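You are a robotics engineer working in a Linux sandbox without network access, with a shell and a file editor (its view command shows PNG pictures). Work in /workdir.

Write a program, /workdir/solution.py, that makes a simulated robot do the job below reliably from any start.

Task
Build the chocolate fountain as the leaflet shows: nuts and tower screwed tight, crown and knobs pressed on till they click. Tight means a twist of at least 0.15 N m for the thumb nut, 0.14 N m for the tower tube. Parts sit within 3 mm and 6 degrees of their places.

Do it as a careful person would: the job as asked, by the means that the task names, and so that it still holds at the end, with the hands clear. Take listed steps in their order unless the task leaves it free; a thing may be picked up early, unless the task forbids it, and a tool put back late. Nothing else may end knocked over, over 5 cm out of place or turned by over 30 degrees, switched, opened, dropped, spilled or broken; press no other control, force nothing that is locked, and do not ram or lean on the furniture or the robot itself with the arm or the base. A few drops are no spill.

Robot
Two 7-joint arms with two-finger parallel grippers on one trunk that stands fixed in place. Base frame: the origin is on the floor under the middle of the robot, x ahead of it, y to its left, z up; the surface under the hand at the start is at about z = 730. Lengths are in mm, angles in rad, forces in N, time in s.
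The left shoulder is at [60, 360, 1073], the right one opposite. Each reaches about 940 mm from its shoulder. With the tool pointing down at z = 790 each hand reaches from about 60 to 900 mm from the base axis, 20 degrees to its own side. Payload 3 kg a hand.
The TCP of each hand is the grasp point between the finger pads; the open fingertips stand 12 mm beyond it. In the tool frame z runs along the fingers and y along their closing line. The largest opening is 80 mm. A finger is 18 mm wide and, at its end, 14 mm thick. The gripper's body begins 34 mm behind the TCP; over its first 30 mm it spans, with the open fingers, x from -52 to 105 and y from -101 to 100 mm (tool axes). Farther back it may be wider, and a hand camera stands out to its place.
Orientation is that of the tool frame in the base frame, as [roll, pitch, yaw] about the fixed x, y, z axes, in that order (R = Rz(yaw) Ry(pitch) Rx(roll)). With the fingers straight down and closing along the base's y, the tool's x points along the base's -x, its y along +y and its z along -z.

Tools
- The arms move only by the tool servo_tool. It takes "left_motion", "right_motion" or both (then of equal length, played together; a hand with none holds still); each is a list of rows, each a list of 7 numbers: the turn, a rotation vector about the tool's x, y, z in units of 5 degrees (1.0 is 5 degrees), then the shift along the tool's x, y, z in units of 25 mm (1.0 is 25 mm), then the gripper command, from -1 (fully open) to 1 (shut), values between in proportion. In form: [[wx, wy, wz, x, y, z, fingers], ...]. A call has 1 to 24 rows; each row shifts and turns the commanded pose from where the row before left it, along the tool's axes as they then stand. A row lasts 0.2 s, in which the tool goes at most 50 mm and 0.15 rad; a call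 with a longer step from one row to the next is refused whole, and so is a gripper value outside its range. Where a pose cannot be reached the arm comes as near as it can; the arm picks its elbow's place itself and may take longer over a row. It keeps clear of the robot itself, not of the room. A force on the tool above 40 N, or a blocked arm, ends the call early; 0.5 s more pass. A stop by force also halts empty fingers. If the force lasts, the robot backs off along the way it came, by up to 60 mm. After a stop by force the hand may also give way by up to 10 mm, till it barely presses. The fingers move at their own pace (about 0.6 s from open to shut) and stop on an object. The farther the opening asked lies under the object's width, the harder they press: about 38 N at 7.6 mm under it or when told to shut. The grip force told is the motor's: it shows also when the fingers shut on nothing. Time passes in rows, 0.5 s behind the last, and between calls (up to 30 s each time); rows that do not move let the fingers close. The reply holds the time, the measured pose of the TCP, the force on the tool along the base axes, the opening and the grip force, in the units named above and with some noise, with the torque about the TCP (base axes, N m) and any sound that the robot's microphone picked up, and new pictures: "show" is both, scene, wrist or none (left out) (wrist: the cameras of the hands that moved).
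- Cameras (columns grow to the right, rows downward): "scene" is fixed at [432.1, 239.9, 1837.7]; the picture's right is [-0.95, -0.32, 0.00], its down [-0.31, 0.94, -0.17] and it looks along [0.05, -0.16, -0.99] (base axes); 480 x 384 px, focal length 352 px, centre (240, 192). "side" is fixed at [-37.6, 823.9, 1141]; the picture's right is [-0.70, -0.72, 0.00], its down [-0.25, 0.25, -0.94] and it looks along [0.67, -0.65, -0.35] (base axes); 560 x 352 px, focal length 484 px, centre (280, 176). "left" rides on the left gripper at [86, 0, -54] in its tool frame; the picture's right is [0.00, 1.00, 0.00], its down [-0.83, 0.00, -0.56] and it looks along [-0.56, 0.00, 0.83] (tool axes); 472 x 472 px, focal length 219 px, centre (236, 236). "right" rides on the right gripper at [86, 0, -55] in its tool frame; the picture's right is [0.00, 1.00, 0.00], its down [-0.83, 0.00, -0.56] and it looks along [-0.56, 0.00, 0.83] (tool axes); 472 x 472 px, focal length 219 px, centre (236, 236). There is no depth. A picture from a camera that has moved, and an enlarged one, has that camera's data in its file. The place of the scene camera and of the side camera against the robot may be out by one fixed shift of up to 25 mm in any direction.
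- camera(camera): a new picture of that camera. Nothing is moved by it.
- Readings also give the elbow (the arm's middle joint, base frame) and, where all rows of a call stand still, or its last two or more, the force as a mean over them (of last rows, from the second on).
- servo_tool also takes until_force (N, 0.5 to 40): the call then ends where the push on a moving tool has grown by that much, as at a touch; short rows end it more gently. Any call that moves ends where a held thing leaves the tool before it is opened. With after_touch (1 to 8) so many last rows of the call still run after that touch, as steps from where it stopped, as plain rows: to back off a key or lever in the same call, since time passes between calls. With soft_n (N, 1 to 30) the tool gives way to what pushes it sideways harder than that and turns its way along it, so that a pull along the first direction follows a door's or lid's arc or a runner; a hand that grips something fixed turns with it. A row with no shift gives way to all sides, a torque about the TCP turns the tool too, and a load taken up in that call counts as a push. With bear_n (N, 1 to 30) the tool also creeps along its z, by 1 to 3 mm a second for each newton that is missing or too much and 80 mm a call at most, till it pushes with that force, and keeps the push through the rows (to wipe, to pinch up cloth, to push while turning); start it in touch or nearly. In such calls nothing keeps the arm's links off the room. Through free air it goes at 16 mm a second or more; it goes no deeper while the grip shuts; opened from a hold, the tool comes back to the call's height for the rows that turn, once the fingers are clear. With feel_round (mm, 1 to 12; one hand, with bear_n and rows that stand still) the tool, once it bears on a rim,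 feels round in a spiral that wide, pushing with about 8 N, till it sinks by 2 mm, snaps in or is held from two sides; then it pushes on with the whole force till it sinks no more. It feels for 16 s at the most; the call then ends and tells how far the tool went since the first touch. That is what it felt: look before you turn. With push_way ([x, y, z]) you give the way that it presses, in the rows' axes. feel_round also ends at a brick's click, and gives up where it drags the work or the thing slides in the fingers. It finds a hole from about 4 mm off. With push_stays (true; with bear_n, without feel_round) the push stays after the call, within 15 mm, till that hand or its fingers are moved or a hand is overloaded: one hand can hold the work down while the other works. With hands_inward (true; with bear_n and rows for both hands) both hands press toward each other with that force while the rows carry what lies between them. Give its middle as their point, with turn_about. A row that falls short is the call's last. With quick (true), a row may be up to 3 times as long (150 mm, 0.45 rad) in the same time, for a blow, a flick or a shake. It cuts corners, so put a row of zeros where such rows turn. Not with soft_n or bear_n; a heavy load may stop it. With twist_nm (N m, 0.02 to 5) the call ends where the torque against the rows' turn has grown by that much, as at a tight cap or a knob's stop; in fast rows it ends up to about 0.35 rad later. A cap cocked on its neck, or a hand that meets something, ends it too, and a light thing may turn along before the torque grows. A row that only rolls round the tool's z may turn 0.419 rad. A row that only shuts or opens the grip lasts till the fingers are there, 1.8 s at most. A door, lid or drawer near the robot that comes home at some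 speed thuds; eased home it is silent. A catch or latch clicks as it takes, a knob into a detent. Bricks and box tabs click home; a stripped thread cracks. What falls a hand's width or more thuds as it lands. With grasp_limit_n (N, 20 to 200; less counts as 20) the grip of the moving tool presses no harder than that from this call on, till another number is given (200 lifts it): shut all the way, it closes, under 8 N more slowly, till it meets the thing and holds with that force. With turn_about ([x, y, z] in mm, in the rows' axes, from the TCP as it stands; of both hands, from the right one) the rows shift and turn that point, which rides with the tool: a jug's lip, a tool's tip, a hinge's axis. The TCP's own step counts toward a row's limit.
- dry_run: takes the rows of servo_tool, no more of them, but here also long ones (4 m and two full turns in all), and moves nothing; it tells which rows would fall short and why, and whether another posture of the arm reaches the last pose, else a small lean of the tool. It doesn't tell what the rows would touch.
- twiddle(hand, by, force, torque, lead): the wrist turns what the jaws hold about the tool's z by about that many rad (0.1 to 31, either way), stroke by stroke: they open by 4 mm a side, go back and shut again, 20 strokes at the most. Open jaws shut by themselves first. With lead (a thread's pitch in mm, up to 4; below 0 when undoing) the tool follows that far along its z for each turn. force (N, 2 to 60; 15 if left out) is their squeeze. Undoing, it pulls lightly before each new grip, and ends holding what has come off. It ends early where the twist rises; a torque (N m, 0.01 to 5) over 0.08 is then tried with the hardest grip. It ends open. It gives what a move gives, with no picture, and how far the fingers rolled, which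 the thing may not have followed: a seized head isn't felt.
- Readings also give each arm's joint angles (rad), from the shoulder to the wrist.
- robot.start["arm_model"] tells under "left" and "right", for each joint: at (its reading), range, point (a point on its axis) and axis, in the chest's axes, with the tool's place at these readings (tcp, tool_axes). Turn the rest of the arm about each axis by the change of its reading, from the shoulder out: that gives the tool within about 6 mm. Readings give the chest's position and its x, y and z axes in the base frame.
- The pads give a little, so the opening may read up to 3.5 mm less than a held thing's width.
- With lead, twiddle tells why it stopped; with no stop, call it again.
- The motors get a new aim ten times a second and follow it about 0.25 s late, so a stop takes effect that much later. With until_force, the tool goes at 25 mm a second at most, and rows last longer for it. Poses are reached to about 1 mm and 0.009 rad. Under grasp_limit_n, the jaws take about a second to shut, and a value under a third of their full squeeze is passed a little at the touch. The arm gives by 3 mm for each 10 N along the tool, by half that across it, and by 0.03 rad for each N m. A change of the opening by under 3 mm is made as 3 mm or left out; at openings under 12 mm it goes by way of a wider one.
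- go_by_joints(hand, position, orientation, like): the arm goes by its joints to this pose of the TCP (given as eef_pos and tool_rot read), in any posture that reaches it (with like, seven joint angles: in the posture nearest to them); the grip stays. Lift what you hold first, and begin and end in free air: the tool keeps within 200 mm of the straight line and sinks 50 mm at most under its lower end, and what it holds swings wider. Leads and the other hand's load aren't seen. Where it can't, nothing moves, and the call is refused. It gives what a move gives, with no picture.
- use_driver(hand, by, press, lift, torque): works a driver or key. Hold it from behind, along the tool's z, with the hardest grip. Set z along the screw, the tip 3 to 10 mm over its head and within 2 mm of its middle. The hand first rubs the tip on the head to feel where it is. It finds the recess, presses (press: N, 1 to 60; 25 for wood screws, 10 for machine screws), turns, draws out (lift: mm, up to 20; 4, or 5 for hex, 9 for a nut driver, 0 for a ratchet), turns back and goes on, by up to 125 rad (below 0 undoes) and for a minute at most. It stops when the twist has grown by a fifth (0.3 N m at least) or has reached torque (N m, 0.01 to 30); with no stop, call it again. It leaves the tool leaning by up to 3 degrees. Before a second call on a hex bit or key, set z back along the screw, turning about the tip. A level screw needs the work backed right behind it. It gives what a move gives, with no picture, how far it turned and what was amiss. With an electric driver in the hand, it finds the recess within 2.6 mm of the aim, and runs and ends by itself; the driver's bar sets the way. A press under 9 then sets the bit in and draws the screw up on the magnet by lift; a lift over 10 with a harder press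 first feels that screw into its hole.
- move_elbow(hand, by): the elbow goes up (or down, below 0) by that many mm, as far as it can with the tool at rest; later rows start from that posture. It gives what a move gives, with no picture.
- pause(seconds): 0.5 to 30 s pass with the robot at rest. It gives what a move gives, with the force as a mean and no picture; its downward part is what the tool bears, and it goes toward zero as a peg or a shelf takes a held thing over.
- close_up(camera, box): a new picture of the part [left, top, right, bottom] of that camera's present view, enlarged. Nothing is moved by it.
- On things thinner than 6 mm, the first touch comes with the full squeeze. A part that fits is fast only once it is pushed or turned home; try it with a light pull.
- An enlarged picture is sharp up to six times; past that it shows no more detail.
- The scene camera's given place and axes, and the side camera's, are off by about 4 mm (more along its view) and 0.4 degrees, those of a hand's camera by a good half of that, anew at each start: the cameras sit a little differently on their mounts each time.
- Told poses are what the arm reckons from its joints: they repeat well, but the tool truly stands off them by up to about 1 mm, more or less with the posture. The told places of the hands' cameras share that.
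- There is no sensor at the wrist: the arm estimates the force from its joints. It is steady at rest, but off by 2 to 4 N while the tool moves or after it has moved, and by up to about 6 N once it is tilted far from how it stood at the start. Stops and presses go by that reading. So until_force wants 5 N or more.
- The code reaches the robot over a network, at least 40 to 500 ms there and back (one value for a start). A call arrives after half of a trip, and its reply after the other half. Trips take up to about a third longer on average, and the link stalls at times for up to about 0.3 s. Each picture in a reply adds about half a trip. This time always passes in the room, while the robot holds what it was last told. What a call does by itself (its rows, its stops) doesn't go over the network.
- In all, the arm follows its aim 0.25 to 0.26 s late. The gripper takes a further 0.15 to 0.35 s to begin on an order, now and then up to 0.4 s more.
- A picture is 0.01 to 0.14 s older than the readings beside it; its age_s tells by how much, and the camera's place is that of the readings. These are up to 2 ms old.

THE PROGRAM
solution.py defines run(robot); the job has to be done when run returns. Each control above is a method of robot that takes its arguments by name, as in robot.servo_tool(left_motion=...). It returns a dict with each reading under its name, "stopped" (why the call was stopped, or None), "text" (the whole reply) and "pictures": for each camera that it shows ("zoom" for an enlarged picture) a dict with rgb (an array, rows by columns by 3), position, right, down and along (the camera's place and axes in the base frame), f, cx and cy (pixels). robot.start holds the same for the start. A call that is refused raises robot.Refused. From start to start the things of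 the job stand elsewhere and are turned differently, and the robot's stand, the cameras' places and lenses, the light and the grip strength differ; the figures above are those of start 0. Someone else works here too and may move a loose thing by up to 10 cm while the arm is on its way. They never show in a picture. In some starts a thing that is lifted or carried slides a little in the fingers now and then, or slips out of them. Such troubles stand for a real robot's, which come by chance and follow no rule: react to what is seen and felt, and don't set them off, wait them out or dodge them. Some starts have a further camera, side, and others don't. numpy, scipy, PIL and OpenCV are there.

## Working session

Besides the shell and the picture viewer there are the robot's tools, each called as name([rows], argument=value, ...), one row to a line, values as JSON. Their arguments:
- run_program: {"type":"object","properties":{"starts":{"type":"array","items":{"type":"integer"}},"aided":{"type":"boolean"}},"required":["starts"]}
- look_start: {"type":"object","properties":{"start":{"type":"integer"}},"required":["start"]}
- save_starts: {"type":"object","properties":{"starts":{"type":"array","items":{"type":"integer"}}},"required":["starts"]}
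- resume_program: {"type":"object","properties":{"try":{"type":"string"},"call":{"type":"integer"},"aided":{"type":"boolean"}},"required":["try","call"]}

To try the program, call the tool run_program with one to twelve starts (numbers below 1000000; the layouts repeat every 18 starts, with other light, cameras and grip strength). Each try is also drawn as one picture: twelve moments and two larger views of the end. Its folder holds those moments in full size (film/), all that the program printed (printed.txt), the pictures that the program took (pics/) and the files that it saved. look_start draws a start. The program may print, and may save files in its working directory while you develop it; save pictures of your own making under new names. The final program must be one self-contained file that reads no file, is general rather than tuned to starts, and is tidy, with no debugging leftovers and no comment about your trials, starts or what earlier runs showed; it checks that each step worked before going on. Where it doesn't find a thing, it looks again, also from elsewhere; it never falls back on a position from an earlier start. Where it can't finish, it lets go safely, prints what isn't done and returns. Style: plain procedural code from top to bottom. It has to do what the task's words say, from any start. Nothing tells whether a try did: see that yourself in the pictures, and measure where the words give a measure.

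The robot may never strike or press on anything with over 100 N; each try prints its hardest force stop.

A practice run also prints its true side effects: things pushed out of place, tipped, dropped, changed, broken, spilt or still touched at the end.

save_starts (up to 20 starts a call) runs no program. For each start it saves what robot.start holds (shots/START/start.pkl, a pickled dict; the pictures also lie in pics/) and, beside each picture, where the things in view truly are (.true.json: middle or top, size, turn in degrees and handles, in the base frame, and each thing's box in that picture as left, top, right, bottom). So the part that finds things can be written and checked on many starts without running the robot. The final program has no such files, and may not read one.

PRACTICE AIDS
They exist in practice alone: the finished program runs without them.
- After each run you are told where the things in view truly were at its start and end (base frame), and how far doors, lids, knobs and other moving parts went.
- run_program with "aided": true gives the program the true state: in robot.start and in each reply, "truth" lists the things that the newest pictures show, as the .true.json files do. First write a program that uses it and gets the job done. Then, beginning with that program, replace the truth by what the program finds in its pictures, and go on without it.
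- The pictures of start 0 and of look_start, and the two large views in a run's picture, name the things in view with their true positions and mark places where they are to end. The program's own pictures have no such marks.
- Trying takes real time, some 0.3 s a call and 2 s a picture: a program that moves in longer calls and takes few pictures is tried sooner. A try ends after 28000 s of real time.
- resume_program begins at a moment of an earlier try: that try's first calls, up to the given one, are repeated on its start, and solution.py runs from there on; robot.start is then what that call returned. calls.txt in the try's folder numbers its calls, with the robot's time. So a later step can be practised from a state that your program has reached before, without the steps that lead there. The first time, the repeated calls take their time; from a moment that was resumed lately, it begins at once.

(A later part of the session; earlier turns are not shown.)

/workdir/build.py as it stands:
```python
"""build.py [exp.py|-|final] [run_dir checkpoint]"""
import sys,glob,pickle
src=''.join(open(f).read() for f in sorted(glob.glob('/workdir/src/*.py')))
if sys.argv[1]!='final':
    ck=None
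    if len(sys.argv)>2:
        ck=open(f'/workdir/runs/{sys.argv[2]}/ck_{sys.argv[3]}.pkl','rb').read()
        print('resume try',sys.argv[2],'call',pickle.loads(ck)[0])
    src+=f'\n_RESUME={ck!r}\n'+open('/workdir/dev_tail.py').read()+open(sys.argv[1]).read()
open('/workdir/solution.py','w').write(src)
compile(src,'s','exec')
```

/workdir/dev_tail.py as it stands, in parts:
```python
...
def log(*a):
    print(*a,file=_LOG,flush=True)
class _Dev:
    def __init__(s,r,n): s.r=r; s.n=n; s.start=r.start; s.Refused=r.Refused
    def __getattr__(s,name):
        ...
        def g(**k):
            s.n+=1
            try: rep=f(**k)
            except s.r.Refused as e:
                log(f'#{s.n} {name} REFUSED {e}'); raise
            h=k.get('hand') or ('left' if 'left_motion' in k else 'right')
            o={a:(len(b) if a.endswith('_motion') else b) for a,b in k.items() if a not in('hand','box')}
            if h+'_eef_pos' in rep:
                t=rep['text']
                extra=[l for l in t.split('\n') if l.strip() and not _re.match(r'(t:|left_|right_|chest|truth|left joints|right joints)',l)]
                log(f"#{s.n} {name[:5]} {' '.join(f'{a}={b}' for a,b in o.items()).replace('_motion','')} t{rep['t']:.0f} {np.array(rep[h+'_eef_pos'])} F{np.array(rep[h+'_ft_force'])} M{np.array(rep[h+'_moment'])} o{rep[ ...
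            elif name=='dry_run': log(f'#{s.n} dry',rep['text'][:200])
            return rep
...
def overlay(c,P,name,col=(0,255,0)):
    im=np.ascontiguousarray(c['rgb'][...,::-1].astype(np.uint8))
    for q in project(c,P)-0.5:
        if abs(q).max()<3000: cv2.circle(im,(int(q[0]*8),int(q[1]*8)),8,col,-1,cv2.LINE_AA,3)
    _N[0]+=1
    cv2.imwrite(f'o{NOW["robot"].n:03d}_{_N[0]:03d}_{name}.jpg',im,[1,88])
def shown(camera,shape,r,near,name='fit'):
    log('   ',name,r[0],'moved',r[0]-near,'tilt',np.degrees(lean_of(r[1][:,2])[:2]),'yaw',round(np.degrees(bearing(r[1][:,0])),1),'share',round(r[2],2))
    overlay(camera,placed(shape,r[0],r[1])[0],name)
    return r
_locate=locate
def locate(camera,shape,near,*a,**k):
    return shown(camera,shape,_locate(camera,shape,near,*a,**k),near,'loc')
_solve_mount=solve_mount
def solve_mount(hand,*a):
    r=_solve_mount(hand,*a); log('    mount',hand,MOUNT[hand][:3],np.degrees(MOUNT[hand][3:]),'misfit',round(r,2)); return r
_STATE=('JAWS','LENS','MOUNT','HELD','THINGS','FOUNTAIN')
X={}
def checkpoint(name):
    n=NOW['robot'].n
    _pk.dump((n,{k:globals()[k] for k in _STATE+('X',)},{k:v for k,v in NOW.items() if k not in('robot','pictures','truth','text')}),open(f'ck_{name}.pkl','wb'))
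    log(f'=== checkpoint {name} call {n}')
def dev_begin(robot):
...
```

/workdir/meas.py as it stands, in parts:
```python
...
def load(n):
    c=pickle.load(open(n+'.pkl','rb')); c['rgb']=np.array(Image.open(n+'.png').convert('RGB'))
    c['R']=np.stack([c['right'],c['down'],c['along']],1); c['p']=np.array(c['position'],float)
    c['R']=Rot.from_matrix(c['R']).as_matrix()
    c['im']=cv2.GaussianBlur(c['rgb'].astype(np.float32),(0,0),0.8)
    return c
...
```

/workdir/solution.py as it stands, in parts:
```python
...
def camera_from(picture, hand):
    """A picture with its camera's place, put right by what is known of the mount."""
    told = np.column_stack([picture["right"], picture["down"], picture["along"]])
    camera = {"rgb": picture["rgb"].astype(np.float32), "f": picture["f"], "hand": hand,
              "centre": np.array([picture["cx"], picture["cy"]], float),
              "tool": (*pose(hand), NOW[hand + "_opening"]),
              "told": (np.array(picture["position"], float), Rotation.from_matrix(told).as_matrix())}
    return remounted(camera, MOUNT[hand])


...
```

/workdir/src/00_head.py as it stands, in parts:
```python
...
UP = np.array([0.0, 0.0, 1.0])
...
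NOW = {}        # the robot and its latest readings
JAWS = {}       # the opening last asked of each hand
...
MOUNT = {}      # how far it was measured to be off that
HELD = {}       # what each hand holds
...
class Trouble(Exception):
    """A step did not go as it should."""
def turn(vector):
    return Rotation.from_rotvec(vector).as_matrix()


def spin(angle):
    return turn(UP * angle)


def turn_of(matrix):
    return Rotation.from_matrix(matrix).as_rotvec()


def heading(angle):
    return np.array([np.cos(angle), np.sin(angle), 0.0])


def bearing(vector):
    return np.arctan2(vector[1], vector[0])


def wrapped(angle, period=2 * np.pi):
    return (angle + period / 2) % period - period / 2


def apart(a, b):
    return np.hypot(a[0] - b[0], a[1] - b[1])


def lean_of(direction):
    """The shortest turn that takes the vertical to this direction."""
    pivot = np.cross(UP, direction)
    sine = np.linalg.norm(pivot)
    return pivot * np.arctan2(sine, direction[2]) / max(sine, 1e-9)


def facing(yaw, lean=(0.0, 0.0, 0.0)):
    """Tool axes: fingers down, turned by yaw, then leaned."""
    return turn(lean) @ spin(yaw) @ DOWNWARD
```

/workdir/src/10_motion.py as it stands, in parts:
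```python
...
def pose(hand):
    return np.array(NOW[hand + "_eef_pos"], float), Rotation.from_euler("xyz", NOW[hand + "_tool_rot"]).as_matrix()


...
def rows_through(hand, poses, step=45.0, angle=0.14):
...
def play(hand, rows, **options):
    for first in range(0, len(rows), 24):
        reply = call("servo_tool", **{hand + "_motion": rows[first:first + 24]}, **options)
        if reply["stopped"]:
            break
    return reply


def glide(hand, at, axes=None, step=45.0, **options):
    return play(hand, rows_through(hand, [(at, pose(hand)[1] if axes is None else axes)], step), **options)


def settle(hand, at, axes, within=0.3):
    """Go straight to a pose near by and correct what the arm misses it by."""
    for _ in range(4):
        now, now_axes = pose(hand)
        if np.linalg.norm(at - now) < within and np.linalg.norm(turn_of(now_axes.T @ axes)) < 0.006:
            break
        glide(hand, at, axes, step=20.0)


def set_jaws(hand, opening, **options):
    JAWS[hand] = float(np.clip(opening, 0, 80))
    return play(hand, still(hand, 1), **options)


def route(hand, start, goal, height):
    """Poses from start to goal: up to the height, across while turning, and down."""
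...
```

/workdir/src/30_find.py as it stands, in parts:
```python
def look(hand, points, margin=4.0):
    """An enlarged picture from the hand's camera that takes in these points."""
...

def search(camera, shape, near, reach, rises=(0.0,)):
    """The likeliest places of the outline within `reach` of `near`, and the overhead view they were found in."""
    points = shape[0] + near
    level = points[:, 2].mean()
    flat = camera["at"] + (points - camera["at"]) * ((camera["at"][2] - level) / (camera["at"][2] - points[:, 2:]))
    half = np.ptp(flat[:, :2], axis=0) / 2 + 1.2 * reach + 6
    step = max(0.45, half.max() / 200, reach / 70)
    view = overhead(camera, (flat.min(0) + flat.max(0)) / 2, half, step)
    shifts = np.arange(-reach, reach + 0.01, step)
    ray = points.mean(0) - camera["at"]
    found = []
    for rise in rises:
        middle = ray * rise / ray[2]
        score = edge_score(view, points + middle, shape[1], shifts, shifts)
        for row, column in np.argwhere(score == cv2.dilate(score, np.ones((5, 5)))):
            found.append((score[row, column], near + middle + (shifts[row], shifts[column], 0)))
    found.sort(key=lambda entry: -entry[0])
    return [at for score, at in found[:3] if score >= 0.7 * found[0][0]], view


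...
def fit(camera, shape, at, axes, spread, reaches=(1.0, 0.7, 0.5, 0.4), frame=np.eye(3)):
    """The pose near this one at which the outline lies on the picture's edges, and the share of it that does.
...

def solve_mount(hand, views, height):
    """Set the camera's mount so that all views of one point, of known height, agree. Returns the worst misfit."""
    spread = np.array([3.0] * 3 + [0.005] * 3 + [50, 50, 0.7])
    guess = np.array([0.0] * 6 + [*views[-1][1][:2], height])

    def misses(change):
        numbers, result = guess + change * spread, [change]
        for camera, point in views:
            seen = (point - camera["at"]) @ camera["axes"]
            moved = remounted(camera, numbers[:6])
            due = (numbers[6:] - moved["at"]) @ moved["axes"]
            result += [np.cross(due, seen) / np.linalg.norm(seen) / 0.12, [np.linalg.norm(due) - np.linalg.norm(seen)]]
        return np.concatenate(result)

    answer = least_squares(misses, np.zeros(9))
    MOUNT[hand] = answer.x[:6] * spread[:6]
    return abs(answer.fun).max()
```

resume_program(try="010_start0", call=17)

```text
start 0: the program ran to its end; ended at 96 s after 54 calls; force stops 0; side effects: none; picture: runs/011_start0/film.png
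truly, at the start (base frame, mm): fountain base middle [639.0, 150.0, 767.0], turned -93.0 degrees; fountain basin middle [546.0, 359.0, 746.0], turned -90.0 degrees; shaft seal middle [808.0, 211.0, 734.0], turned -132.0 degrees; tower foot middle [747.0, 308.0, 741.0], turned -159.0 degrees; auger middle [700.0, -89.0, 814.0], turned -97.0 degrees; large tier middle [717.0, 490.0, 743.0], turned -103.0 degrees; spacer sleeve middle [448.0, 507.0, 737.0], turned 115.0 degrees; medium tier middle [731.0, -229.0, 742.0], turned 170.0 degrees; spacer sleeve middle [581.0, 494.0, 737.0], turned 118.0 degrees; small tier middle [483.0, -222.0, 741.0], turned 45.0 degrees; thumb nut middle [491.0, 191.0, 745.0], turned 139.0 degrees; thumb nut middle [482.0, 239.0, 745.0], turned 177.0 degrees; thumb nut middle [485.0, -94.0, 745.0], turned 112.0 degrees; tower tube middle [563.0, -50.0, 750.0], turned 117.0 degrees; crown middle [447.0, -18.0, 745.0], turned -8.0 degrees; heat knob middle [490.0, 59.0, 739.0], turned 150.0 degrees
truly, at the end (base frame, mm): fountain base middle [639.0, 150.0, 767.0], turned -93.0 degrees; fountain basin middle [546.0, 359.0, 746.0], turned -90.0 degrees; shaft seal middle [808.0, 211.0, 734.0], turned -132.0 degrees; tower foot middle [747.0, 308.0, 741.0], turned -159.0 degrees; auger middle [700.0, -89.0, 814.0], turned -97.0 degrees; large tier middle [717.0, 490.0, 743.0], turned -103.0 degrees; spacer sleeve middle [448.0, 507.0, 737.0], turned 115.0 degrees; medium tier middle [731.0, -229.0, 742.0], turned 170.0 degrees; spacer sleeve middle [581.0, 494.0, 737.0], turned 118.0 degrees; small tier middle [483.0, -222.0, 741.0], turned 45.0 degrees; thumb nut middle [491.0, 191.0, 745.0], turned 139.0 degrees; thumb nut middle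 [482.0, 239.0, 745.0], turned 177.0 degrees; thumb nut middle [485.0, -94.0, 745.0], turned 112.0 degrees; tower tube middle [563.0, -50.0, 750.0], turned 117.0 degrees; crown middle [447.0, -18.0, 745.0], turned -8.0 degrees; heat knob middle [490.0, 59.0, 739.0], turned 150.0 degrees
```

```bash
cd /workdir; cat runs/011_start0/servo.txt | sed 's/  */ /g; s/\. / /g; s/\.\]/]/g'
```

```text
arrive [-0.5 -0.3 0.1] [ 7 0 -7] [0 0 0 0 0 0 0]
(0, 0, -10) [-0.1 -0.3 -0.9] [ 5 2 -5] [ 31 23 -33 1 26 -23 -16]
(0, 0, -10) [-0.4 -0.3 0 ] [ 7 1 -5] [ -2 17 3 2 0 -19 0]
(0, 0, -3) [-0.4 -0.3 -0.6] [ 7 1 -5] [ 0 7 0 0 2 -7 0]
(0, 0, -3) [-0.4 -0.3 -0.9] [ 7 1 -5] [-1 7 2 0 1 -7 -2]
(0, 0, -3) [-0.3 -0.3 -0.2] [ 7 1 -5] [ 0 5 0 0 0 -5 0]
(0, 0, -3) [-0.2 -0.4 -0.4] [ 7 1 -5] [ 0 6 2 0 2 -5 0]
(0.3, 0, 0) [-0.5 -0.4 -0.4] [ 7 1 -5] [0 0 0 0 0 0 0]
(0.3, 0, 0) [-0.8 -0.4 -0.4] [ 7 1 -5] [0 0 0 0 0 0 0]
(0.3, 0, 0) [ 0 0 -0.2] [ 7 2 -5] [-2 1 0 -2 0 0 -1]
(0.3, 0, 0) [-0.4 -0.1 -0.2] [ 7 1 -5] [0 0 0 0 0 0 0]
(0.3, 0, 0) [-0.6 -0.1 -0.2] [ 7 1 -5] [0 0 0 0 0 0 0]
(0, 0.3, 0) [-0.6 -0.4 -0.2] [ 7 1 -5] [0 0 0 0 0 0 0]
(0, 0.3, 0) [ 0 -0.3 -0.4] [ 7 2 -5] [-2 2 0 -3 0 2 -2]
(0, 0.3, 0) [ 0 -0.7 -0.4] [ 7 1 -5] [0 0 0 0 0 0 0]
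(0, 0.3, 0) [-0.1 -0 -0.1] [ 7 1 -5] [ 0 -2 0 2 0 -2 -2]
(0, 0.3, 0) [-0.1 -0.3 -0.2] [ 7 1 -5] [0 0 0 0 0 0 0]
(0, 0, -3) [-0.3 -0.3 -0.2] [ 7 1 -5] [-2 7 0 0 0 -5 0]
(0, 0, -3) [-0.1 -0.2 -0.4] [ 7 1 -5] [ 0 6 2 0 2 -7 0]
(0, 0, -3) [ 0 -0.1 -0.3] [ 7 1 -5] [ 0 7 0 0 2 -6 -2]
(-0.6, -0.6, 0) [-0.7 -0.1 -0.2] [ 7 1 -5] [ 0 -2 0 3 -2 -1 2]
(-0.6, -0.6, 0) [ 0.3 -0.6 -0.4] [ 7 1 -5] [ 2 2 1 -2 0 1 2]
(0, 0, 10) [ 0.1 -0.3 -1.2] [ 7 2 -5] [ 0 -21 -1 0 -4 20 2]
(0, 0, -10) [ 0.2 0.3 -0.2] [ 7 1 -5] [ -3 19 1 2 4 -21 -2]
(0, 0, 10) [ 0 -0.1 0 ] [ 7 1 -5] [ 1 -21 -1 0 -5 21 3]
(0, 0, -10) [-0.2 0.1 -1 ] [ 7 2 -5] [ -1 23 3 -2 3 -21 -1]
pause [-0.2 0.1 -0.7] [ 7 1 -5] [0 0 0 0 0 0 0]
arrive [-0.5 -0.8 -0.4] [-7 -5 5] [-239 -554 -305 636 -155 -102 1190]
(0, 0, -10) [-0.4 -0.9 -0.2] [-7 -3 3] [ 5 34 -2 1 19 -31 -16]
(0, 0, -10) [-0.4 -0.7 0.1] [-7 -3 1] [ 7 33 -2 2 23 -33 -17]
(0, 0, -3) [-0.8 -0.8 -0.4] [-7 -3 1] [ 2 10 0 2 8 -12 -5]
(0, 0, -3) [-0.8 -0.5 -0.8] [-7 -3 1] [ 1 12 0 0 11 -11 -9]
(0, 0, -3) [-0.7 -0.6 -0.4] [-7 -3 1] [ 0 9 0 0 9 -9 -5]
(0, 0, -3) [-0.8 -0.6 -0.4] [-7 -3 1] [ 2 11 0 2 8 -10 -7]
(0.3, 0, 0) [-1 -0.5 -0.3] [-7 -3 1] [0 0 0 0 0 0 0]
(0.3, 0, 0) [-0.2 -0.3 -0.3] [-7 -3 1] [ 0 1 0 -4 4 2 -2]
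(0.3, 0, 0) [-0.5 -0.3 -0.3] [-7 -3 1] [ 0 0 0 0 -2 0 0]
(0.3, 0, 0) [-0.8 -0.3 -0.3] [-7 -3 1] [0 0 0 0 0 0 0]
(0.3, 0, 0) [-0.7 -1.3 -0.2] [-7 -3 1] [ 2 0 2 -2 2 0 2]
(0, 0.3, 0) [-0 -1.4 -0.3] [-7 -3 1] [ 0 4 0 -1 2 0 -2]
(0, 0.3, 0) [-0.5 -0.7 -0.3] [-7 -3 1] [-2 0 -2 0 0 0 -4]
(0, 0.3, 0) [-0.5 -1 -0.3] [-7 -3 1] [0 0 0 0 0 0 0]
(0, 0.3, 0) [-0.5 -1.3 -0.3] [-7 -3 1] [0 0 0 0 0 0 0]
(0, 0.3, 0) [-0.7 -0.4 -0.4] [-7 -3 1] [-2 -2 -2 0 0 0 -1]
(0, 0, -3) [-0.5 -0.5 -0.2] [-6 -4 1] [ 2 11 2 0 8 -11 -7]
(0, 0, -3) [-0.5 -0.6 -0.5] [-7 -3 1] [ 2 12 2 0 12 -9 -9]
(0, 0, -3) [-0.6 -0.6 -0.4] [-7 -3 1] [ 2 10 0 0 13 -10 -7]
(-0.6, -0.6, 0) [-0.5 -0.6 -0.3] [-7 -3 1] [ 0 -2 2 1 -2 0 2]
(-0.6, -0.6, 0) [-0.5 -1.3 -0.5] [-7 -3 1] [ 1 -1 1 4 -4 -2 5]
(0, 0, 10) [-0.2 -0.5 -0.8] [-7 -3 1] [ -7 -33 -3 -2 -33 33 23]
(0, 0, -10) [-0.4 -0.8 -0.1] [-7 -3 1] [ 6 33 3 0 35 -31 -25]
(0, 0, 10) [-0.6 -0.6 -0.9] [-6 -2 1] [ -7 -35 -1 2 -36 31 26]
(0, 0, -10) [-0.7 -0.8 -0.1] [-7 -3 1] [ 5 33 1 -2 34 -29 -26]
pause [-0.8 -0.7 -0.3] [-7 -3 1] [ 0 0 0 2 0 -2 0]
```

```bash
cd /workdir; ls runs/010_start0/pics | tail -8; cat runs/010_start0/pics/*33*.json | head -c 600; df -h /workdir | tail -1; du -sh runs; grep -n "hand\b" runs/010_start0/log.txt | head -3; tail -32 runs/010_start0/log.txt | cut -c1-160 | head -30
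```

```text
025_zoom.json
025_zoom.png
028_zoom.json
028_zoom.png
039_zoom.json
039_zoom.png
041_zoom.json
041_zoom.png
/dev/vda        252G  1.7G   80G   3% /
188M	runs
46:    inhand [545.97 356.63 746.31] moved [ 0.14 -2.61  1.4 ] tilt [-0.69 -1.41] yaw -1.9 share 0.33
48:    inhand [545.66 357.31 837.15] moved [-0.08 -1.72  2.1 ] tilt [ 0.04 -1.64] yaw -0.9 share 0.38
#25 servo left=1 t48 [454.3 367.  778.2] F[-2.   0.7  1.3] M[ 0.13  0.15 -0.19] o22.4 g0.2 
#26 servo left=1 t49 [454.4 367.5 778.6] F[-1.   1.4  0.3] M[-0.06  0.09 -0.05] o22.4 g0.0 
#27 servo left=1 t50 [454.6 365.7 779.1] F[-0.9  1.2 -0.7] M[-0.14  0.04  0.04] o22.4 g0.0 
#28 servo left=3 until_force=10 t51 [463.8 366.6 754.4] F[-0.7  0.6  0.6] M[-0.03  0.14 -0.2 ] o22.4 g0.1 
#29 servo left=1 t53 [463.5 366.6 754.1] F[-1.1  0.6 -0.8] M[-0.1   0.18 -0.2 ] o3.0 g38.0 
#30 servo left=2 t54 [462.8 366.9 769.2] F[-1.4  0.8 -2.8] M[ 0.04  0.27 -0.3 ] o3.0 g38.1 
    inhand [545.97 356.63 746.31] moved [ 0.14 -2.61  1.4 ] tilt [-0.69 -1.41] yaw -1.9 share 0.33
#32 servo left=4 t56 [462.6 366.6 859. ] F[-0.2  2.3 -2.1] M[-0.13  0.37 -0.12] o3.0 g38.3 
    inhand [545.66 357.31 837.15] moved [-0.08 -1.72  2.1 ] tilt [ 0.04 -1.64] yaw -0.9 share 0.38
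#34 pause seconds=1 t58 [ 379.2 -497.7 1051.2] F[ 1.6 -0.7  0.1] M[ 0.02  0.24 -0.19] o79.9 g0.0 
t: 57.9
left_eef_pos: [462.3, 366.9, 858.7]
left_tool_rot: [2.81, -0.004, 1.484]
left_ft_force: [-0.3, 1.7, -1.9]
left_mean force: [-0.2, 1.63, -1.95]
left_moment: [-0.07, 0.35, -0.12]
left_opening: 3.0
left_grip_force: 37.9
left_joint angles: [0.812, 0.093, -0.586, 2.737, 1.389, 0.0, -2.812]
left_elbow: [160.0, 320.0, 1381.0]
right_eef_pos: [379.2, -497.7, 1051.2]
right_tool_rot: [-3.136, 0.0, 3.135]
right_ft_force: [1.6, -0.7, 0.1]
right_mean force: [1.64, -0.69, 0.04]
right_moment: [0.02, 0.24, -0.19]
right_opening: 79.9
right_grip_force: 0.0
right_joint angles: [-1.005, -0.721, 0.565, 2.691, 0.398, 1.119, -0.735]
right_elbow: [13.9, -204.0, 1355.8]
chest position: [0.1, -0.1, 1072.9]cat: 'runs/010_start0/pics/*33*.json': No such file or directory
```

```bash
cd /workdir; cat > src/20_vision.py <<'E'
# ---------------------------------------------------------------- outlines in pictures

def camera_from(picture, hand):
    """A picture with its camera's place, put right by what is known of the mount."""
    told = np.column_stack([picture["right"], picture["down"], picture["along"]])
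    camera = {"rgb": picture["rgb"].astype(np.float32), "f": picture["f"],
              "centre": np.array([picture["cx"], picture["cy"]], float),
              "tool": (*pose(hand), NOW[hand + "_opening"]),
              "told": (np.array(picture["position"], float), Rotation.from_matrix(told).as_matrix())}
    return remounted(camera, MOUNT[hand])


def remounted(camera, mount):
    at, axes = camera["told"]
    return dict(camera, at=at + axes @ mount[:3], axes=axes @ turn(mount[3:]))


def project(camera, points):
    local = (points - camera["at"]) @ camera["axes"]
    return local[..., :2] / np.maximum(local[..., 2:], 1.0) * camera["f"] + camera["centre"]


def sample(image, pixels):
    pixels = (pixels - 0.5).astype(np.float32)
    return cv2.remap(image, pixels[..., 0], pixels[..., 1], cv2.INTER_LINEAR, borderMode=cv2.BORDER_REPLICATE)


def in_view(camera, points):
    """Which points lie in the picture and are not hidden by the camera's own fingers or palm."""
    pixels = project(camera, points)
    seen = np.all((pixels > 2) & (pixels < np.array(camera["rgb"].shape[1::-1]) - 2), axis=-1)
    at, axes, opening = camera["tool"]
    eye = (camera["at"] - at) @ axes
    ray = (points - at) @ axes - eye
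    ray = np.where(abs(ray) < 1e-6, 1e-6, ray)
    boxes = [((-24, -104, -115), (24, 104, -36))]
    for side in (-1, 1):
        for z0, z1, inner, outer in ((-12, 11, -0.5, 15.5), (-24, -12, 5, 23), (-37, -24, 5, 28)):
            ys = sorted((side * (opening / 2 + inner), side * (opening / 2 + outer)))
            boxes.append(((-11, ys[0], z0), (11, ys[1], z1)))
    for low, high in boxes:
        a, b = (np.array(low) - eye) / ray, (np.array(high) - eye) / ray
        enter, leave = np.minimum(a, b).max(-1), np.maximum(a, b).min(-1)
        seen &= ~((enter < leave) & (enter < 1) & (leave > 0))
    return seen


def edge_map(rgb):
    """Thin edges, each as the cosine and sine of twice the angle of its normal, weaker where it is faint."""
    light = cv2.GaussianBlur(np.log(rgb + 25), (0, 0), 0.7)
    down, right = cv2.Sobel(light, -1, 0, 1, scale=0.125), cv2.Sobel(light, -1, 1, 0, scale=0.125)
    cos2, sin2 = (right * right - down * down).sum(2), 2 * (right * down).sum(2)
    power, angle = np.hypot(cos2, sin2), np.arctan2(sin2, cos2) / 2
    index = np.stack(np.meshgrid(np.arange(rgb.shape[1]), np.arange(rgb.shape[0])), -1) + 0.5
    across = np.stack([np.cos(angle), np.sin(angle)], -1)
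    ridge = (power >= sample(power, index + across)) & (power >= sample(power, index - across))
    weight = 2.4 * ridge / (power + 0.025 ** 2)
    return cv2.GaussianBlur(np.stack([cos2 * weight, sin2 * weight], -1).astype(np.float32), (0, 0), 0.9)


def outline(rings, spacing=1.5, most=72):
    """Points and tangents of level circles (radius, z) or (radius, z, x, y)."""
    points, tangents = [], []
    for radius, z, *middle in rings:
        count = int(np.clip(2 * np.pi * radius / spacing, 16, most))
        angles = (np.arange(count) + 0.37) * 2 * np.pi / count
        out = np.column_stack([np.cos(angles), np.sin(angles), np.zeros(count)])
        points.append(out * radius + (*(middle or (0, 0)), z))
        tangents.append(np.cross(UP, out))
    return np.vstack(points), np.vstack(tangents)


def joined(*shapes):
    return tuple(np.vstack(arrays) for arrays in zip(*shapes))


def placed(shape, at, axes):
    return shape[0] @ axes.T + at, shape[1] @ axes.T


def likeliest(camera, posed, reach):
    """A few different sets of numbers within +-reach at which the outline that posed() gives lies on edges."""
    chance = np.random.default_rng(0)
    numbers = chance.uniform(-1, 1, (5000, len(reach))) * reach
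    numbers[:1500] *= chance.uniform(0, 0.6, (1500, 1))
    points = posed(np.zeros((1, len(reach))))[0][0]
    seen = np.flatnonzero(in_view(camera, points))
    if len(seen) < 12:
        return numbers[:0]
    seen = seen[::len(seen) // 90 + 1]
    pixels = project(camera, posed(np.vstack([0 * reach, np.diag(reach)]), seen)[0])
    sway = np.maximum(np.linalg.norm(pixels[1:] - pixels[0], axis=2).mean(1), 1e-6)
    blur = 2.0
    while blur < 8 and np.prod(np.maximum(sway / blur, 1)) > 2500:
        blur *= 2
    for blur in (blur, max(blur / 2, 1.5), 1.5):
        small = cv2.resize(camera["rgb"], None, fx=1 / blur, fy=1 / blur, interpolation=cv2.INTER_AREA)
        edges = np.pad(edge_map(small), ((1, 1), (1, 1), (0, 0)))
        points, tangents = posed(numbers, seen)
        pixels = project(camera, points)
        run, rise = np.moveaxis(project(camera, points + 0.1 * tangents) - pixels, -1, 0)
        found = sample(edges, pixels / blur + 1)
        match = (found[..., 0] * (rise * rise - run * run) - found[..., 1] * 2 * run * rise) / (run * run + rise * rise + 1e-12)
        order = np.argsort(-match.mean(1))[:300]
        pixels, best = pixels[order], []
        while len(order) and len(best) < 12:
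            best.append(numbers[order[0]])
            other = np.linalg.norm(pixels - pixels[0], axis=2).mean(1) > 2 * blur
            order, pixels = order[other], pixels[other]
        jitter = np.minimum(blur / sway, 0.3) * reach * chance.uniform(0, 1.5, (100 * len(best), 1))
        numbers = np.clip(np.repeat(best, 100, axis=0) + jitter * chance.normal(size=jitter.shape), -reach, reach)
    return np.array(best[:3])


def nearest_edges(camera, points, tangents, span):
    """For each outline point the nearest clear edge within `span` pixels: its pixel, its normal, and if there is one."""
    if "light" not in camera:
        camera["light"] = cv2.GaussianBlur(np.sqrt(camera["rgb"] + 10), (0, 0), 1.0)
    pixels = project(camera, points)
    along = project(camera, points + 0.1 * tangents) - pixels
    along /= np.linalg.norm(along, axis=1, keepdims=True) + 1e-9
    normals = along[:, ::-1] * (1, -1)
    steps = np.arange(-np.ceil(span) - 1, np.ceil(span) + 1.1, 0.5)
    line = pixels[:, None] + steps[None, :, None] * normals[:, None]
    profile = sum(sample(camera["light"], line + k * along[:, None]) for k in (-1, 0, 1)) / 3
    slope = np.linalg.norm(profile[:, 2:] - profile[:, :-2], axis=2)
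    steps = steps[1:-1]
    middle = slope[:, 1:-1]
    peaks = (middle >= slope[:, :-2]) & (middle > slope[:, 2:])
    merit = peaks * np.minimum(middle, 0.5 * slope.max(1, keepdims=True)) * np.exp(-0.7 * (steps[1:-1] / span) ** 2)
    best, row = merit.argmax(1) + 1, np.arange(len(points))
    before, top, after = slope[row, best - 1], slope[row, best], slope[row, best + 1]
    offset = steps[best] + 0.25 * (before - after) / np.minimum(before - 2 * top + after, -1e-6)
    return pixels + normals * offset[:, None], normals, (merit.max(1) > 0) & (top > 0.15)


def refine(camera, posed, numbers, spread):
    """Fit the numbers to the edges. Returns them and the share of the visible outline that then lies on an edge."""
    trials = np.vstack([0 * spread, np.diag(spread) * 1e-3])
    for span in (5, 4, 3, 3):
        points, tangents = (array[0] for array in posed(numbers[None]))
        edges, normals, found = nearest_edges(camera, points, tangents, span)
        seen = in_view(camera, points)
        found = np.flatnonzero(found & seen)
        if len(found) < 12:
            return numbers, 0.0
        for _ in range(3):
            misses = ((project(camera, posed(numbers + trials, found)[0]) - edges[found]) * normals[found]).sum(2)
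            miss, slopes = misses[0], (misses[1:] - misses[0]) * 1e3
            weights = 1 / (1 + (miss / max(0.4, 1.5 * np.median(abs(miss)))) ** 2) ** 2
            normal = (slopes * weights) @ slopes.T + 8 * np.eye(len(spread))
            numbers = numbers - spread * np.linalg.solve(normal, slopes @ (weights * miss) + 8 * numbers / spread)
    return numbers, float((abs(miss) < 1.0).sum() / seen.sum())


def locate(camera, shape, at, axes, reach, frame=np.eye(3), pivot=None):
    """Find an outline whose place and turn may be off by `reach` (three shifts, three turns) along the frame's axes.

    Returns its place, its axes and the share of it that was seen there."""
    points, tangents = placed(shape, at, axes)
    middle = points.mean(0)
    pivot = middle if pivot is None else pivot
    swell = (points - middle) / np.linalg.norm(points - middle, axis=1).mean()
    reach = np.maximum([*reach, 0.2], 1e-4)

    def posed(numbers, which=slice(None)):
        turns = turn(-numbers[:, 3:6] @ frame.T)
        moved = (points[which] - pivot + swell[which] * numbers[:, 6, None, None]) @ turns
        return moved + pivot + (numbers[:, :3] @ frame.T)[:, None], tangents[which] @ turns

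    fits = [refine(camera, posed, numbers, reach / 2) for numbers in likeliest(camera, posed, reach)]
    numbers, share = max(fits, key=lambda fit: fit[1], default=(0 * reach, 0.0))
    turned = turn(frame @ numbers[3:6])
    return pivot + turned @ (at - pivot) + frame @ numbers[:3], turned @ axes, share


E
python3 - <<'E'
s=open('/workdir/src/30_find.py').read()
a=s.index('def search('); b=s.index('def solve_mount')
open('/workdir/src/30_find.py','w').write((s[:a]+s[b:]).lstrip('\n'))
E
cat > off.py <<'E'
import glob,json,pickle,time
exec(''.join(open(f).read() for f in sorted(glob.glob('/workdir/src/*.py'))))
np.set_printoptions(precision=2,suppress=True,linewidth=170)
from PIL import Image
def ldjson(n,mount,opening=80):
    p=json.load(open(n+'.json')); p['rgb']=np.array(Image.open(n+'.png').convert('RGB'))
    return p
def ldcam(f):
    c=pickle.load(open(f,'rb')); c['rgb']=cv2.imdecode(c['rgb'],1).astype(np.float32); return c
def draw(c,P,size=472):
    im=np.ascontiguousarray(c['rgb'][...,::-1].astype(np.uint8))
    for q in project(c,P)-0.5:
        if abs(q).max()<3000: cv2.circle(im,(int(q[0]*8),int(q[1]*8)),8,(0,255,0),-1,cv2.LINE_AA,3)
    return cv2.resize(im,(size,size),interpolation=cv2.INTER_AREA)
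def sheet(L,cols,out='/workdir/v/a.png'):
    L=list(L)
    while len(L)%cols: L.append(L[0]*0)
    cv2.imwrite(out,np.vstack([np.hstack(L[i:i+cols]) for i in range(0,len(L),cols)]))
E
cat runs/010_start0/pics/041_zoom.json; ls runs/010_start0/pics/*.png | xargs -n1 basename | tr '\n' ' '
```

```text
{"position": [452.6, 453.6, 910.1], "right": [0.9418, -0.082, 0.3262], "down": [-0.2542, -0.8088, 0.5303], "along": [0.2204, -0.5824, -0.7825], "f": 301.0, "cx": 148.2, "cy": 244.1, "age_s": 0.09}000_left.png 000_right.png 000_scene.png 000_side.png 002_zoom.png 005_zoom.png 007_zoom.png 010_zoom.png 014_zoom.png 017_zoom.png 019_zoom.png 022_zoom.png 024_zoom.png 025_zoom.png 028_zoom.png 039_zoom.png 041_zoom.png 
```

```bash
cd /workdir; cat > t3.py <<'E'
exec(open('off.py').read())
st=pickle.load(open('runs/010_start0/ck_lifted.pkl','rb'))[1]
def cam(n,h,op=80):
    p=ldjson(f'runs/010_start0/pics/{n:03d}_zoom',None); L=st['LENS'][h]
    A=Rotation.from_matrix(np.column_stack([p['right'],p['down'],p['along']])).as_matrix(); R=A@L['axes'].T; at=np.array(p['position'])-R@L['at']
    NOW.update({h+'_eef_pos':at,h+'_tool_rot':Rotation.from_matrix(R).as_euler('xyz'),h+'_opening':op}); MOUNT.update(st['MOUNT'])
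    return camera_from(p,h)
def three(r,z): return [(r,z,*(44*heading(a))[:2]) for a in (0,2*np.pi/3,-2*np.pi/3)]
rng=np.random.default_rng(1); I=np.eye(3); L=[]
for n,h,sh,at in [(k,'right',[(21.5,23),(17.9,23)],(483,-222)) for k in (2,5,7,10)]+[(k,'left',[(21.5,27),(17.9,27)],(717.5,490)) for k in (14,17,19,22)]+[(28,'left',[(88,32),(85,32),(68,3),(8.1,3)],(546.5,359))]:
    c=cam(n,h); sh=outline(sh); t=time.time(); R=[]
    for k in range(6):
        r=locate(c,sh,np.array([*at,730])+rng.uniform(-1,1,3)*[8,8,3],I,(10,10,5,0,0,0)); R.append([*r[0],r[2]])
    print(n,np.mean(R,0),np.ptp(R,axis=0),round((time.time()-t)/6,2))
c=cam(28,'left'); sh=outline([(8.1,3)]+three(3.45,3))
for y in (.3,-.9,.7): r=locate(c,sh,np.array([546.2,359.3,730]),spin(y),(1,1,0,0,0,1.1)); print(r[0],bearing(r[1][:,0]),r[2])
sh=outline([(88,32),(85,32),(8.1,3)]+three(3.45,3))
for n in (39,41):
    c=cam(n,'left',3); p,R,_=c['tool']; a,B=p+R@st['X']['held'][0],R@st['X']['held'][1]
    for reach in ((2,1,2,.05,.05,.15),(6,2,6,.1,.15,.2),(10,3,10,.15,.3,.25)):
        t=time.time(); r=locate(c,sh,a,B,reach,R,p); print(n,r[0],r[0]-a,np.degrees(turn_of(r[1]@B.T)),r[2],round(time.time()-t,2))
    L.append(draw(c,placed(sh,*r[:2])[0]))
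sheet(L,2)
E
python3 t3.py
```

```text
2 [ 482.7  -222.11  729.09    0.9 ] [0.34 0.29 1.02 0.04] 0.11
5 [ 482.44 -222.56  729.96    0.74] [0.21 0.18 0.42 0.06] 0.09
7 [ 482.35 -222.3   729.98    0.9 ] [0.04 0.09 0.21 0.01] 0.09
10 [ 482.36 -222.23  729.84    0.92] [0.12 0.21 0.32 0.  ] 0.09
14 [717.42 489.72 730.14   0.96] [0.34 0.08 0.97 0.01] 0.09
17 [717.41 489.76 730.28   0.98] [0.02 0.17 0.22 0.  ] 0.1
19 [717.4  489.82 729.98   0.79] [0.04 0.09 0.23 0.01] 0.09
22 [717.51 489.97 729.84   0.72] [0.09 0.23 0.33 0.01] 0.1
28 [546.57 358.9  729.89   0.98] [0.02 0.01 0.17 0.  ] 0.12
[546.44 359.06 730.  ] 0.0020754218721338296 1.0
[546.44 359.06 730.  ] 0.0015511049939150347 1.0
[546.44 359.06 730.  ] 0.0023120500170311564 1.0
39 [546.51 355.25 747.42] [ 0.16 -4.52  2.44] [ 0.69 -1.97 -3.26] 0.9172413793103448 0.11
39 [546.49 355.26 747.37] [ 0.14 -4.5   2.39] [ 0.84 -2.13 -3.06] 0.910958904109589 0.1
39 [546.53 355.02 747.38] [ 0.18 -4.75  2.4 ] [ 0.7  -2.16 -3.21] 0.9591836734693877 0.1
41 [546.12 355.2  837.54] [ 0.07 -4.52  2.28] [ 0.75 -1.88 -3.26] 0.8482758620689655 0.11
41 [546.15 355.05 837.49] [ 0.09 -4.68  2.23] [ 0.81 -2.03 -3.25] 0.910958904109589 0.09
41 [546.13 355.01 837.49] [ 0.08 -4.71  2.22] [ 0.87 -2.07 -3.25] 0.9047619047619048 0.1
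```

View /workdir/v/a.png

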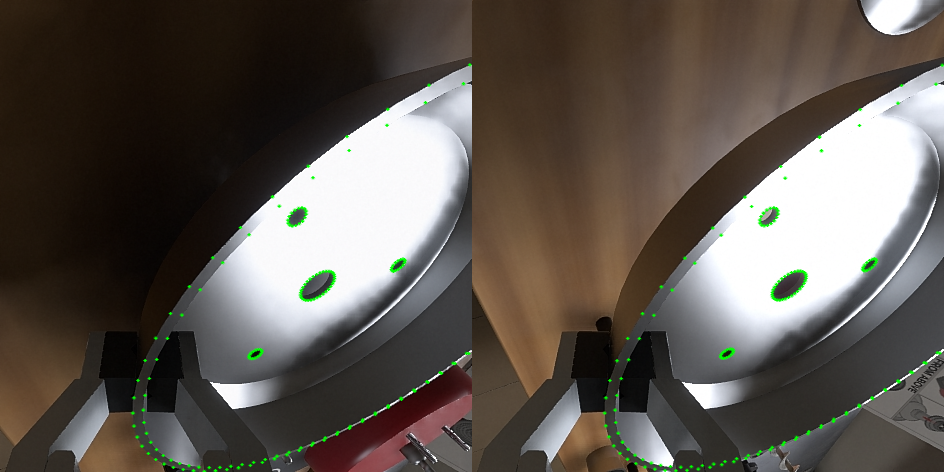

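```bash
cd /workdir; python3 - <<'E'
s=open('src/10_motion.py').read()
a=s.index('def settle'); b=s.index('def set_jaws')
s=s[:a]+'''def settle(hand, at, axes, within=0.45):
    """Go straight to a pose near by and correct what the arm misses it by."""
    for attempt in range(4):
        now, now_axes = pose(hand)
        askew = attempt < 2 and np.linalg.norm(turn_of(now_axes.T @ axes)) > 0.012
        if apart(at, now) < within and abs(at[2] - now[2]) < 1.0 and not askew:
            break
        glide(hand, at, axes if askew else None, step=20.0)


'''+s[b:]
open('src/10_motion.py','w').write(s)
s=open('dev_tail.py').read()
a=s.index('def shown'); b=s.index('_solve_mount=')
s=s[:a]+'''_locate=locate
def locate(camera,shape,near,axes,*a,**k):
    r=_locate(camera,shape,near,axes,*a,**k)
    log('    loc',r[0],'moved',r[0]-near,'tilt',np.degrees(lean_of(r[1][:,2])[:2]),'dyaw',round(np.degrees(turn_of(r[1]@axes.T)[2]),1),'share',round(r[2],2))
    overlay(camera,placed(shape,r[0],r[1])[0],'loc')
    return r
_camera_from=camera_from
def camera_from(picture,hand):
    c=_camera_from(picture,hand)
    _pk.dump(dict(c,rgb=cv2.imencode('.png',picture['rgb'])[1]),open(f'c{NOW["robot"].n:03d}.pkl','wb'))
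    return c
'''+s[b:]
s=s.replace("h=k.get('hand') or ('left' if 'left_motion' in k else 'right')","h=k.get('hand') or ('left' if 'left_motion' in k else 'right' if 'right_motion' in k else getattr(s,'h','left')); s.h=h")
open('dev_tail.py','w').write(s)
E
cat > exp_common.py <<'E'
I=np.eye(3)
def three(r,z): return [(r,z,*(44*heading(a))[:2]) for a in (0,2*np.pi/3,-2*np.pi/3)]
def go(hand,at,axes,height=0):
    r=play(hand,rows_through(hand,route(hand,pose(hand),(np.array(at,float),axes),height)))
    if r['stopped']: raise Trouble(r['stopped'])
def sight(point,axes,up=70,side=68):
    return point-axes@np.array([side,0,up])
def held_pose(hand):
    p,R=pose(hand); return p+R@HELD[hand]['at'],R@HELD[hand]['axes']
def tool_for(hand,at,axes):
    R=axes@HELD[hand]['axes'].T; return at-R@HELD[hand]['at'],R
def hold(hand,at,axes):
    p,R=pose(hand); HELD[hand]={'at':(at-p)@R,'axes':R.T@axes}
def check_hold(hand,shape,reach):
    p,R=pose(hand); a,B=held_pose(hand)
    c=look(hand,placed(shape,a,B)[0],5)
    a,B,s=locate(c,shape,a,B,reach,R,p)
    if s>0.5: hold(hand,a,B)
def see(hand,shape,at,axes=I,reach=(8,8,.3,0,0,0)):
    c=look(hand,placed(shape,at,axes)[0],reach[0]+3)
    return locate(c,shape,np.array(at,float),axes,reach)
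def snap(hand,at,r,name):
    c=look(hand,np.array(at,float),r); overlay(c,np.array([at],float),name)
def pick(h,shape,near,yaw,grip_z,opening,height=860,holes=None,limit=None,shut=0):
    ax=facing(yaw); near=np.array([*near,730.]); top=shape[0][:,2].max()
    JAWS[h]=opening
    go(h,sight(near+UP*top,ax,60),ax,height)
    at,A,s=see(h,shape,near)
    if holes:
        c=look(h,outline([(55,4)])[0]+at,3)
        at,A,s=locate(c,joined(shape,holes),at,I,(1,1,.3,0,0,1.1))
    go(h,at+UP*(top+20),ax); settle(h,at+UP*(top+20),ax)
    glide(h,at+UP*grip_z,step=10,until_force=10)
    set_jaws(h,shut,**({'grasp_limit_n':limit} if limit else {}))
    hold(h,at,A); HELD[h]['at'][1]=0
    glide(h,pose(h)[0]+UP*40,step=20)
E
cat exp_common.py > e3.py; cat >> e3.py <<'E'
def run(robot):
    dev_begin(robot); h='left'
    HELD[h]={'at':X['held'][0],'axes':X['held'][1]}
    sh=outline([(88,32),(85,32),(8.1,3)]+three(3.45,3))
    check_hold(h,sh,(6,2,6,.1,.15,.2))
    B,yaw=X['base']; B=B+[0.2,0,0]; X['base']=(B,yaw)
    p,R=tool_for(h,B+UP*82,spin(yaw))
    go(h,p,R,880)
    check_hold(h,sh,(3,2,3,.05,.05,.05))
    settle(h,*tool_for(h,B+UP*78,spin(yaw)))
    log('held',held_pose(h)[0]-B)
    glide(h,pose(h)[0]-UP*33,step=4,until_force=6)
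    log('held',held_pose(h)[0]-B)
    check_hold(h,sh,(3,2,3,.05,.05,.05))
    checkpoint('basin_down')
    set_jaws(h,22)
    p,R=pose(h); glide(h,p-R[:,2]*40)
    ax=facing(-0.3); JAWS[h]=80
    go(h,B+UP*140,ax,880)
    see(h,sh,B+UP*50,spin(yaw),(2,2,5,.05,.05,.05))
    checkpoint('basin')
    # seal
    seal=outline([(13.1,9),(8.6,9)])
    pick(h,seal,(808,211),0.0,11,45,880,limit=20)
    check_hold(h,seal,(1,1,2,0,.1,0))
    ax=facing(-0.3)
    go(h,sight(B+UP*70,ax,70),ax,880)
    boss=outline([(6,62),(1.5,75)]+three(1.7,69.5))
    B,A,s=see(h,boss,B,spin(yaw),(3,3,.3,0,0,.03)); yaw=bearing(A[:,0])
    p=B+UP*80-ax@HELD[h]['at']
    go(h,p,ax); settle(h,p,ax)
    glide(h,pose(h)[0]-UP*32,step=4,until_force=8)
    log('held',held_pose(h)[0]-B)
    snap(h,B+UP*57,25,'seal')
    checkpoint('seal_down')
    set_jaws(h,40,grasp_limit_n=200)
    glide(h,B+UP*120)
    see(h,seal,B+UP*53,I,(.5,.5,8,0,0,0))
    checkpoint('seal')
    foot=outline([(21.5,23),(19.1,23)]); eyes=outline(three(3.15,4)+three(9,4))
    pick(h,foot,(752,300),0.0,18,60,880,holes=eyes)
    check_hold(h,joined(foot,eyes),(1,1,2,0,.05,.1))
    go(h,sight(B+UP*70,ax,90),ax,880)
    B,A,s=see(h,outline([(1.5,75)]+three(1.7,69.5)),B,spin(yaw),(3,3,.3,0,0,.03)); yaw=bearing(A[:,0])
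    y0=bearing(held_pose(h)[1][:,0]); y1=y0+wrapped(yaw-y0,2*np.pi/3)
    p,R=tool_for(h,B+UP*76,spin(y1))
    go(h,p,R); check_hold(h,joined(foot,eyes),(1,1,2,0,.05,.03))
    settle(h,*tool_for(h,B+UP*74,spin(y1)))
    glide(h,pose(h)[0]-UP*26,step=4,until_force=6)
    log('held',held_pose(h)[0]-B)
    set_jaws(h,56)
    glide(h,B+UP*140)
    see(h,joined(foot,eyes),B+UP*53,spin(y1),(1,1,8,0,0,.03))
    X['base']=(B,yaw)
    checkpoint('foot')
E
python3 build.py e3.py 010_start0 lifted
```

```text
resume try 010_start0 call 34
```

resume_program(try="010_start0", call=34)

```text
start 0: the program crashed; ended at 58 s after 1 calls; force stops 0; side effects: fountain basin is still touched; picture: runs/012_start0/film.png
truly, at the start (base frame, mm): fountain base middle [639.0, 150.0, 767.0], turned -93.0 degrees; fountain basin middle [546.0, 359.0, 746.0], turned -90.0 degrees; shaft seal middle [808.0, 211.0, 734.0], turned -132.0 degrees; tower foot middle [747.0, 308.0, 741.0], turned -159.0 degrees; auger middle [700.0, -89.0, 814.0], turned -97.0 degrees; large tier middle [717.0, 490.0, 743.0], turned -103.0 degrees; spacer sleeve middle [448.0, 507.0, 737.0], turned 115.0 degrees; medium tier middle [731.0, -229.0, 742.0], turned 170.0 degrees; spacer sleeve middle [581.0, 494.0, 737.0], turned 118.0 degrees; small tier middle [483.0, -222.0, 741.0], turned 45.0 degrees; thumb nut middle [491.0, 191.0, 745.0], turned 139.0 degrees; thumb nut middle [482.0, 239.0, 745.0], turned 177.0 degrees; thumb nut middle [485.0, -94.0, 745.0], turned 112.0 degrees; tower tube middle [563.0, -50.0, 750.0], turned 117.0 degrees; crown middle [447.0, -18.0, 745.0], turned -8.0 degrees; heat knob middle [490.0, 59.0, 739.0], turned 150.0 degrees
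truly, at the end (base frame, mm): fountain base middle [639.0, 150.0, 767.0], turned -93.0 degrees; fountain basin middle [545.0, 355.0, 853.0], turned -93.0 degrees; shaft seal middle [808.0, 211.0, 734.0], turned -132.0 degrees; tower foot middle [747.0, 308.0, 741.0], turned -159.0 degrees; auger middle [700.0, -89.0, 814.0], turned -97.0 degrees; large tier middle [717.0, 490.0, 743.0], turned -103.0 degrees; spacer sleeve middle [448.0, 507.0, 737.0], turned 115.0 degrees; medium tier middle [731.0, -229.0, 742.0], turned 170.0 degrees; spacer sleeve middle [581.0, 494.0, 737.0], turned 118.0 degrees; small tier middle [483.0, -222.0, 741.0], turned 45.0 degrees; thumb nut middle [491.0, 191.0, 745.0], turned 139.0 degrees; thumb nut middle [482.0, 239.0, 745.0], turned 177.0 degrees; thumb nut middle [485.0, -94.0, 745.0], turned 112.0 degrees; tower tube middle [563.0, -50.0, 750.0], turned 117.0 degrees; crown middle [447.0, -18.0, 745.0], turned -8.0 degrees; heat knob middle [490.0, 59.0, 739.0], turned 150.0 degrees
Traceback (most recent call last):
  File "solution.py", line 455, in run
    check_hold(h,sh,(6,2,6,.1,.15,.2))
    ~~~~~~~~~~^^^^^^^^^^^^^^^^^^^^^^^^
  File "solution.py", line 430, in check_hold
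    c=look(hand,placed(shape,a,B)[0],5)
  File "solution.py", line 328, in look
    reply = call("close_up", camera=hand, box=[float(edge) for edge in (*middle - half, *middle + half)])
  File "solution.py", line 71, in call
    reply = getattr(NOW["robot"], control)(**arguments)
  File "solution.py", line 371, in g
    if h+'_eef_pos' in rep:
       ~^~~~~~~~~~~
TypeError: unsupported operand type(s) for +: 'function' and 'str'
```

```bash
cd /workdir; sed -i "s/s.r=r; s.n=n;/s.r=r; s.n=n; s.h='left';/" dev_tail.py; python3 build.py e3.py 010_start0 lifted
```

```text
resume try 010_start0 call 34
```

resume_program(try="010_start0", call=34)

```text
start 0: the program ran to its end; ended at 128 s after 55 calls; force stops 0; side effects: none; picture: runs/013_start0/film.png
truly, at the start (base frame, mm): fountain base middle [639.0, 150.0, 767.0], turned -93.0 degrees; fountain basin middle [546.0, 359.0, 746.0], turned -90.0 degrees; shaft seal middle [808.0, 211.0, 734.0], turned -132.0 degrees; tower foot middle [747.0, 308.0, 741.0], turned -159.0 degrees; auger middle [700.0, -89.0, 814.0], turned -97.0 degrees; large tier middle [717.0, 490.0, 743.0], turned -103.0 degrees; spacer sleeve middle [448.0, 507.0, 737.0], turned 115.0 degrees; medium tier middle [731.0, -229.0, 742.0], turned 170.0 degrees; spacer sleeve middle [581.0, 494.0, 737.0], turned 118.0 degrees; small tier middle [483.0, -222.0, 741.0], turned 45.0 degrees; thumb nut middle [491.0, 191.0, 745.0], turned 139.0 degrees; thumb nut middle [482.0, 239.0, 745.0], turned 177.0 degrees; thumb nut middle [485.0, -94.0, 745.0], turned 112.0 degrees; tower tube middle [563.0, -50.0, 750.0], turned 117.0 degrees; crown middle [447.0, -18.0, 745.0], turned -8.0 degrees; heat knob middle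 [490.0, 59.0, 739.0], turned 150.0 degrees
truly, at the end (base frame, mm): fountain base middle [639.0, 151.0, 767.0], turned -93.0 degrees; fountain basin middle [704.0, 258.0, 775.0], turned -126.0 degrees; shaft seal middle [808.0, 211.0, 734.0], turned -132.0 degrees; tower foot middle [763.0, 339.0, 741.0], turned -158.0 degrees; auger middle [700.0, -89.0, 814.0], turned -97.0 degrees; large tier middle [717.0, 490.0, 743.0], turned -103.0 degrees; spacer sleeve middle [448.0, 507.0, 737.0], turned 115.0 degrees; medium tier middle [731.0, -229.0, 742.0], turned 170.0 degrees; spacer sleeve middle [581.0, 494.0, 737.0], turned 118.0 degrees; small tier middle [483.0, -222.0, 741.0], turned 45.0 degrees; thumb nut middle [491.0, 191.0, 745.0], turned 139.0 degrees; thumb nut middle [482.0, 239.0, 745.0], turned 177.0 degrees; thumb nut middle [485.0, -94.0, 745.0], turned 112.0 degrees; tower tube middle [563.0, -50.0, 750.0], turned 117.0 degrees; crown middle [447.0, -18.0, 745.0], turned -8.0 degrees; heat knob middle [490.0, 59.0, 739.0], turned 150.0 degrees
```

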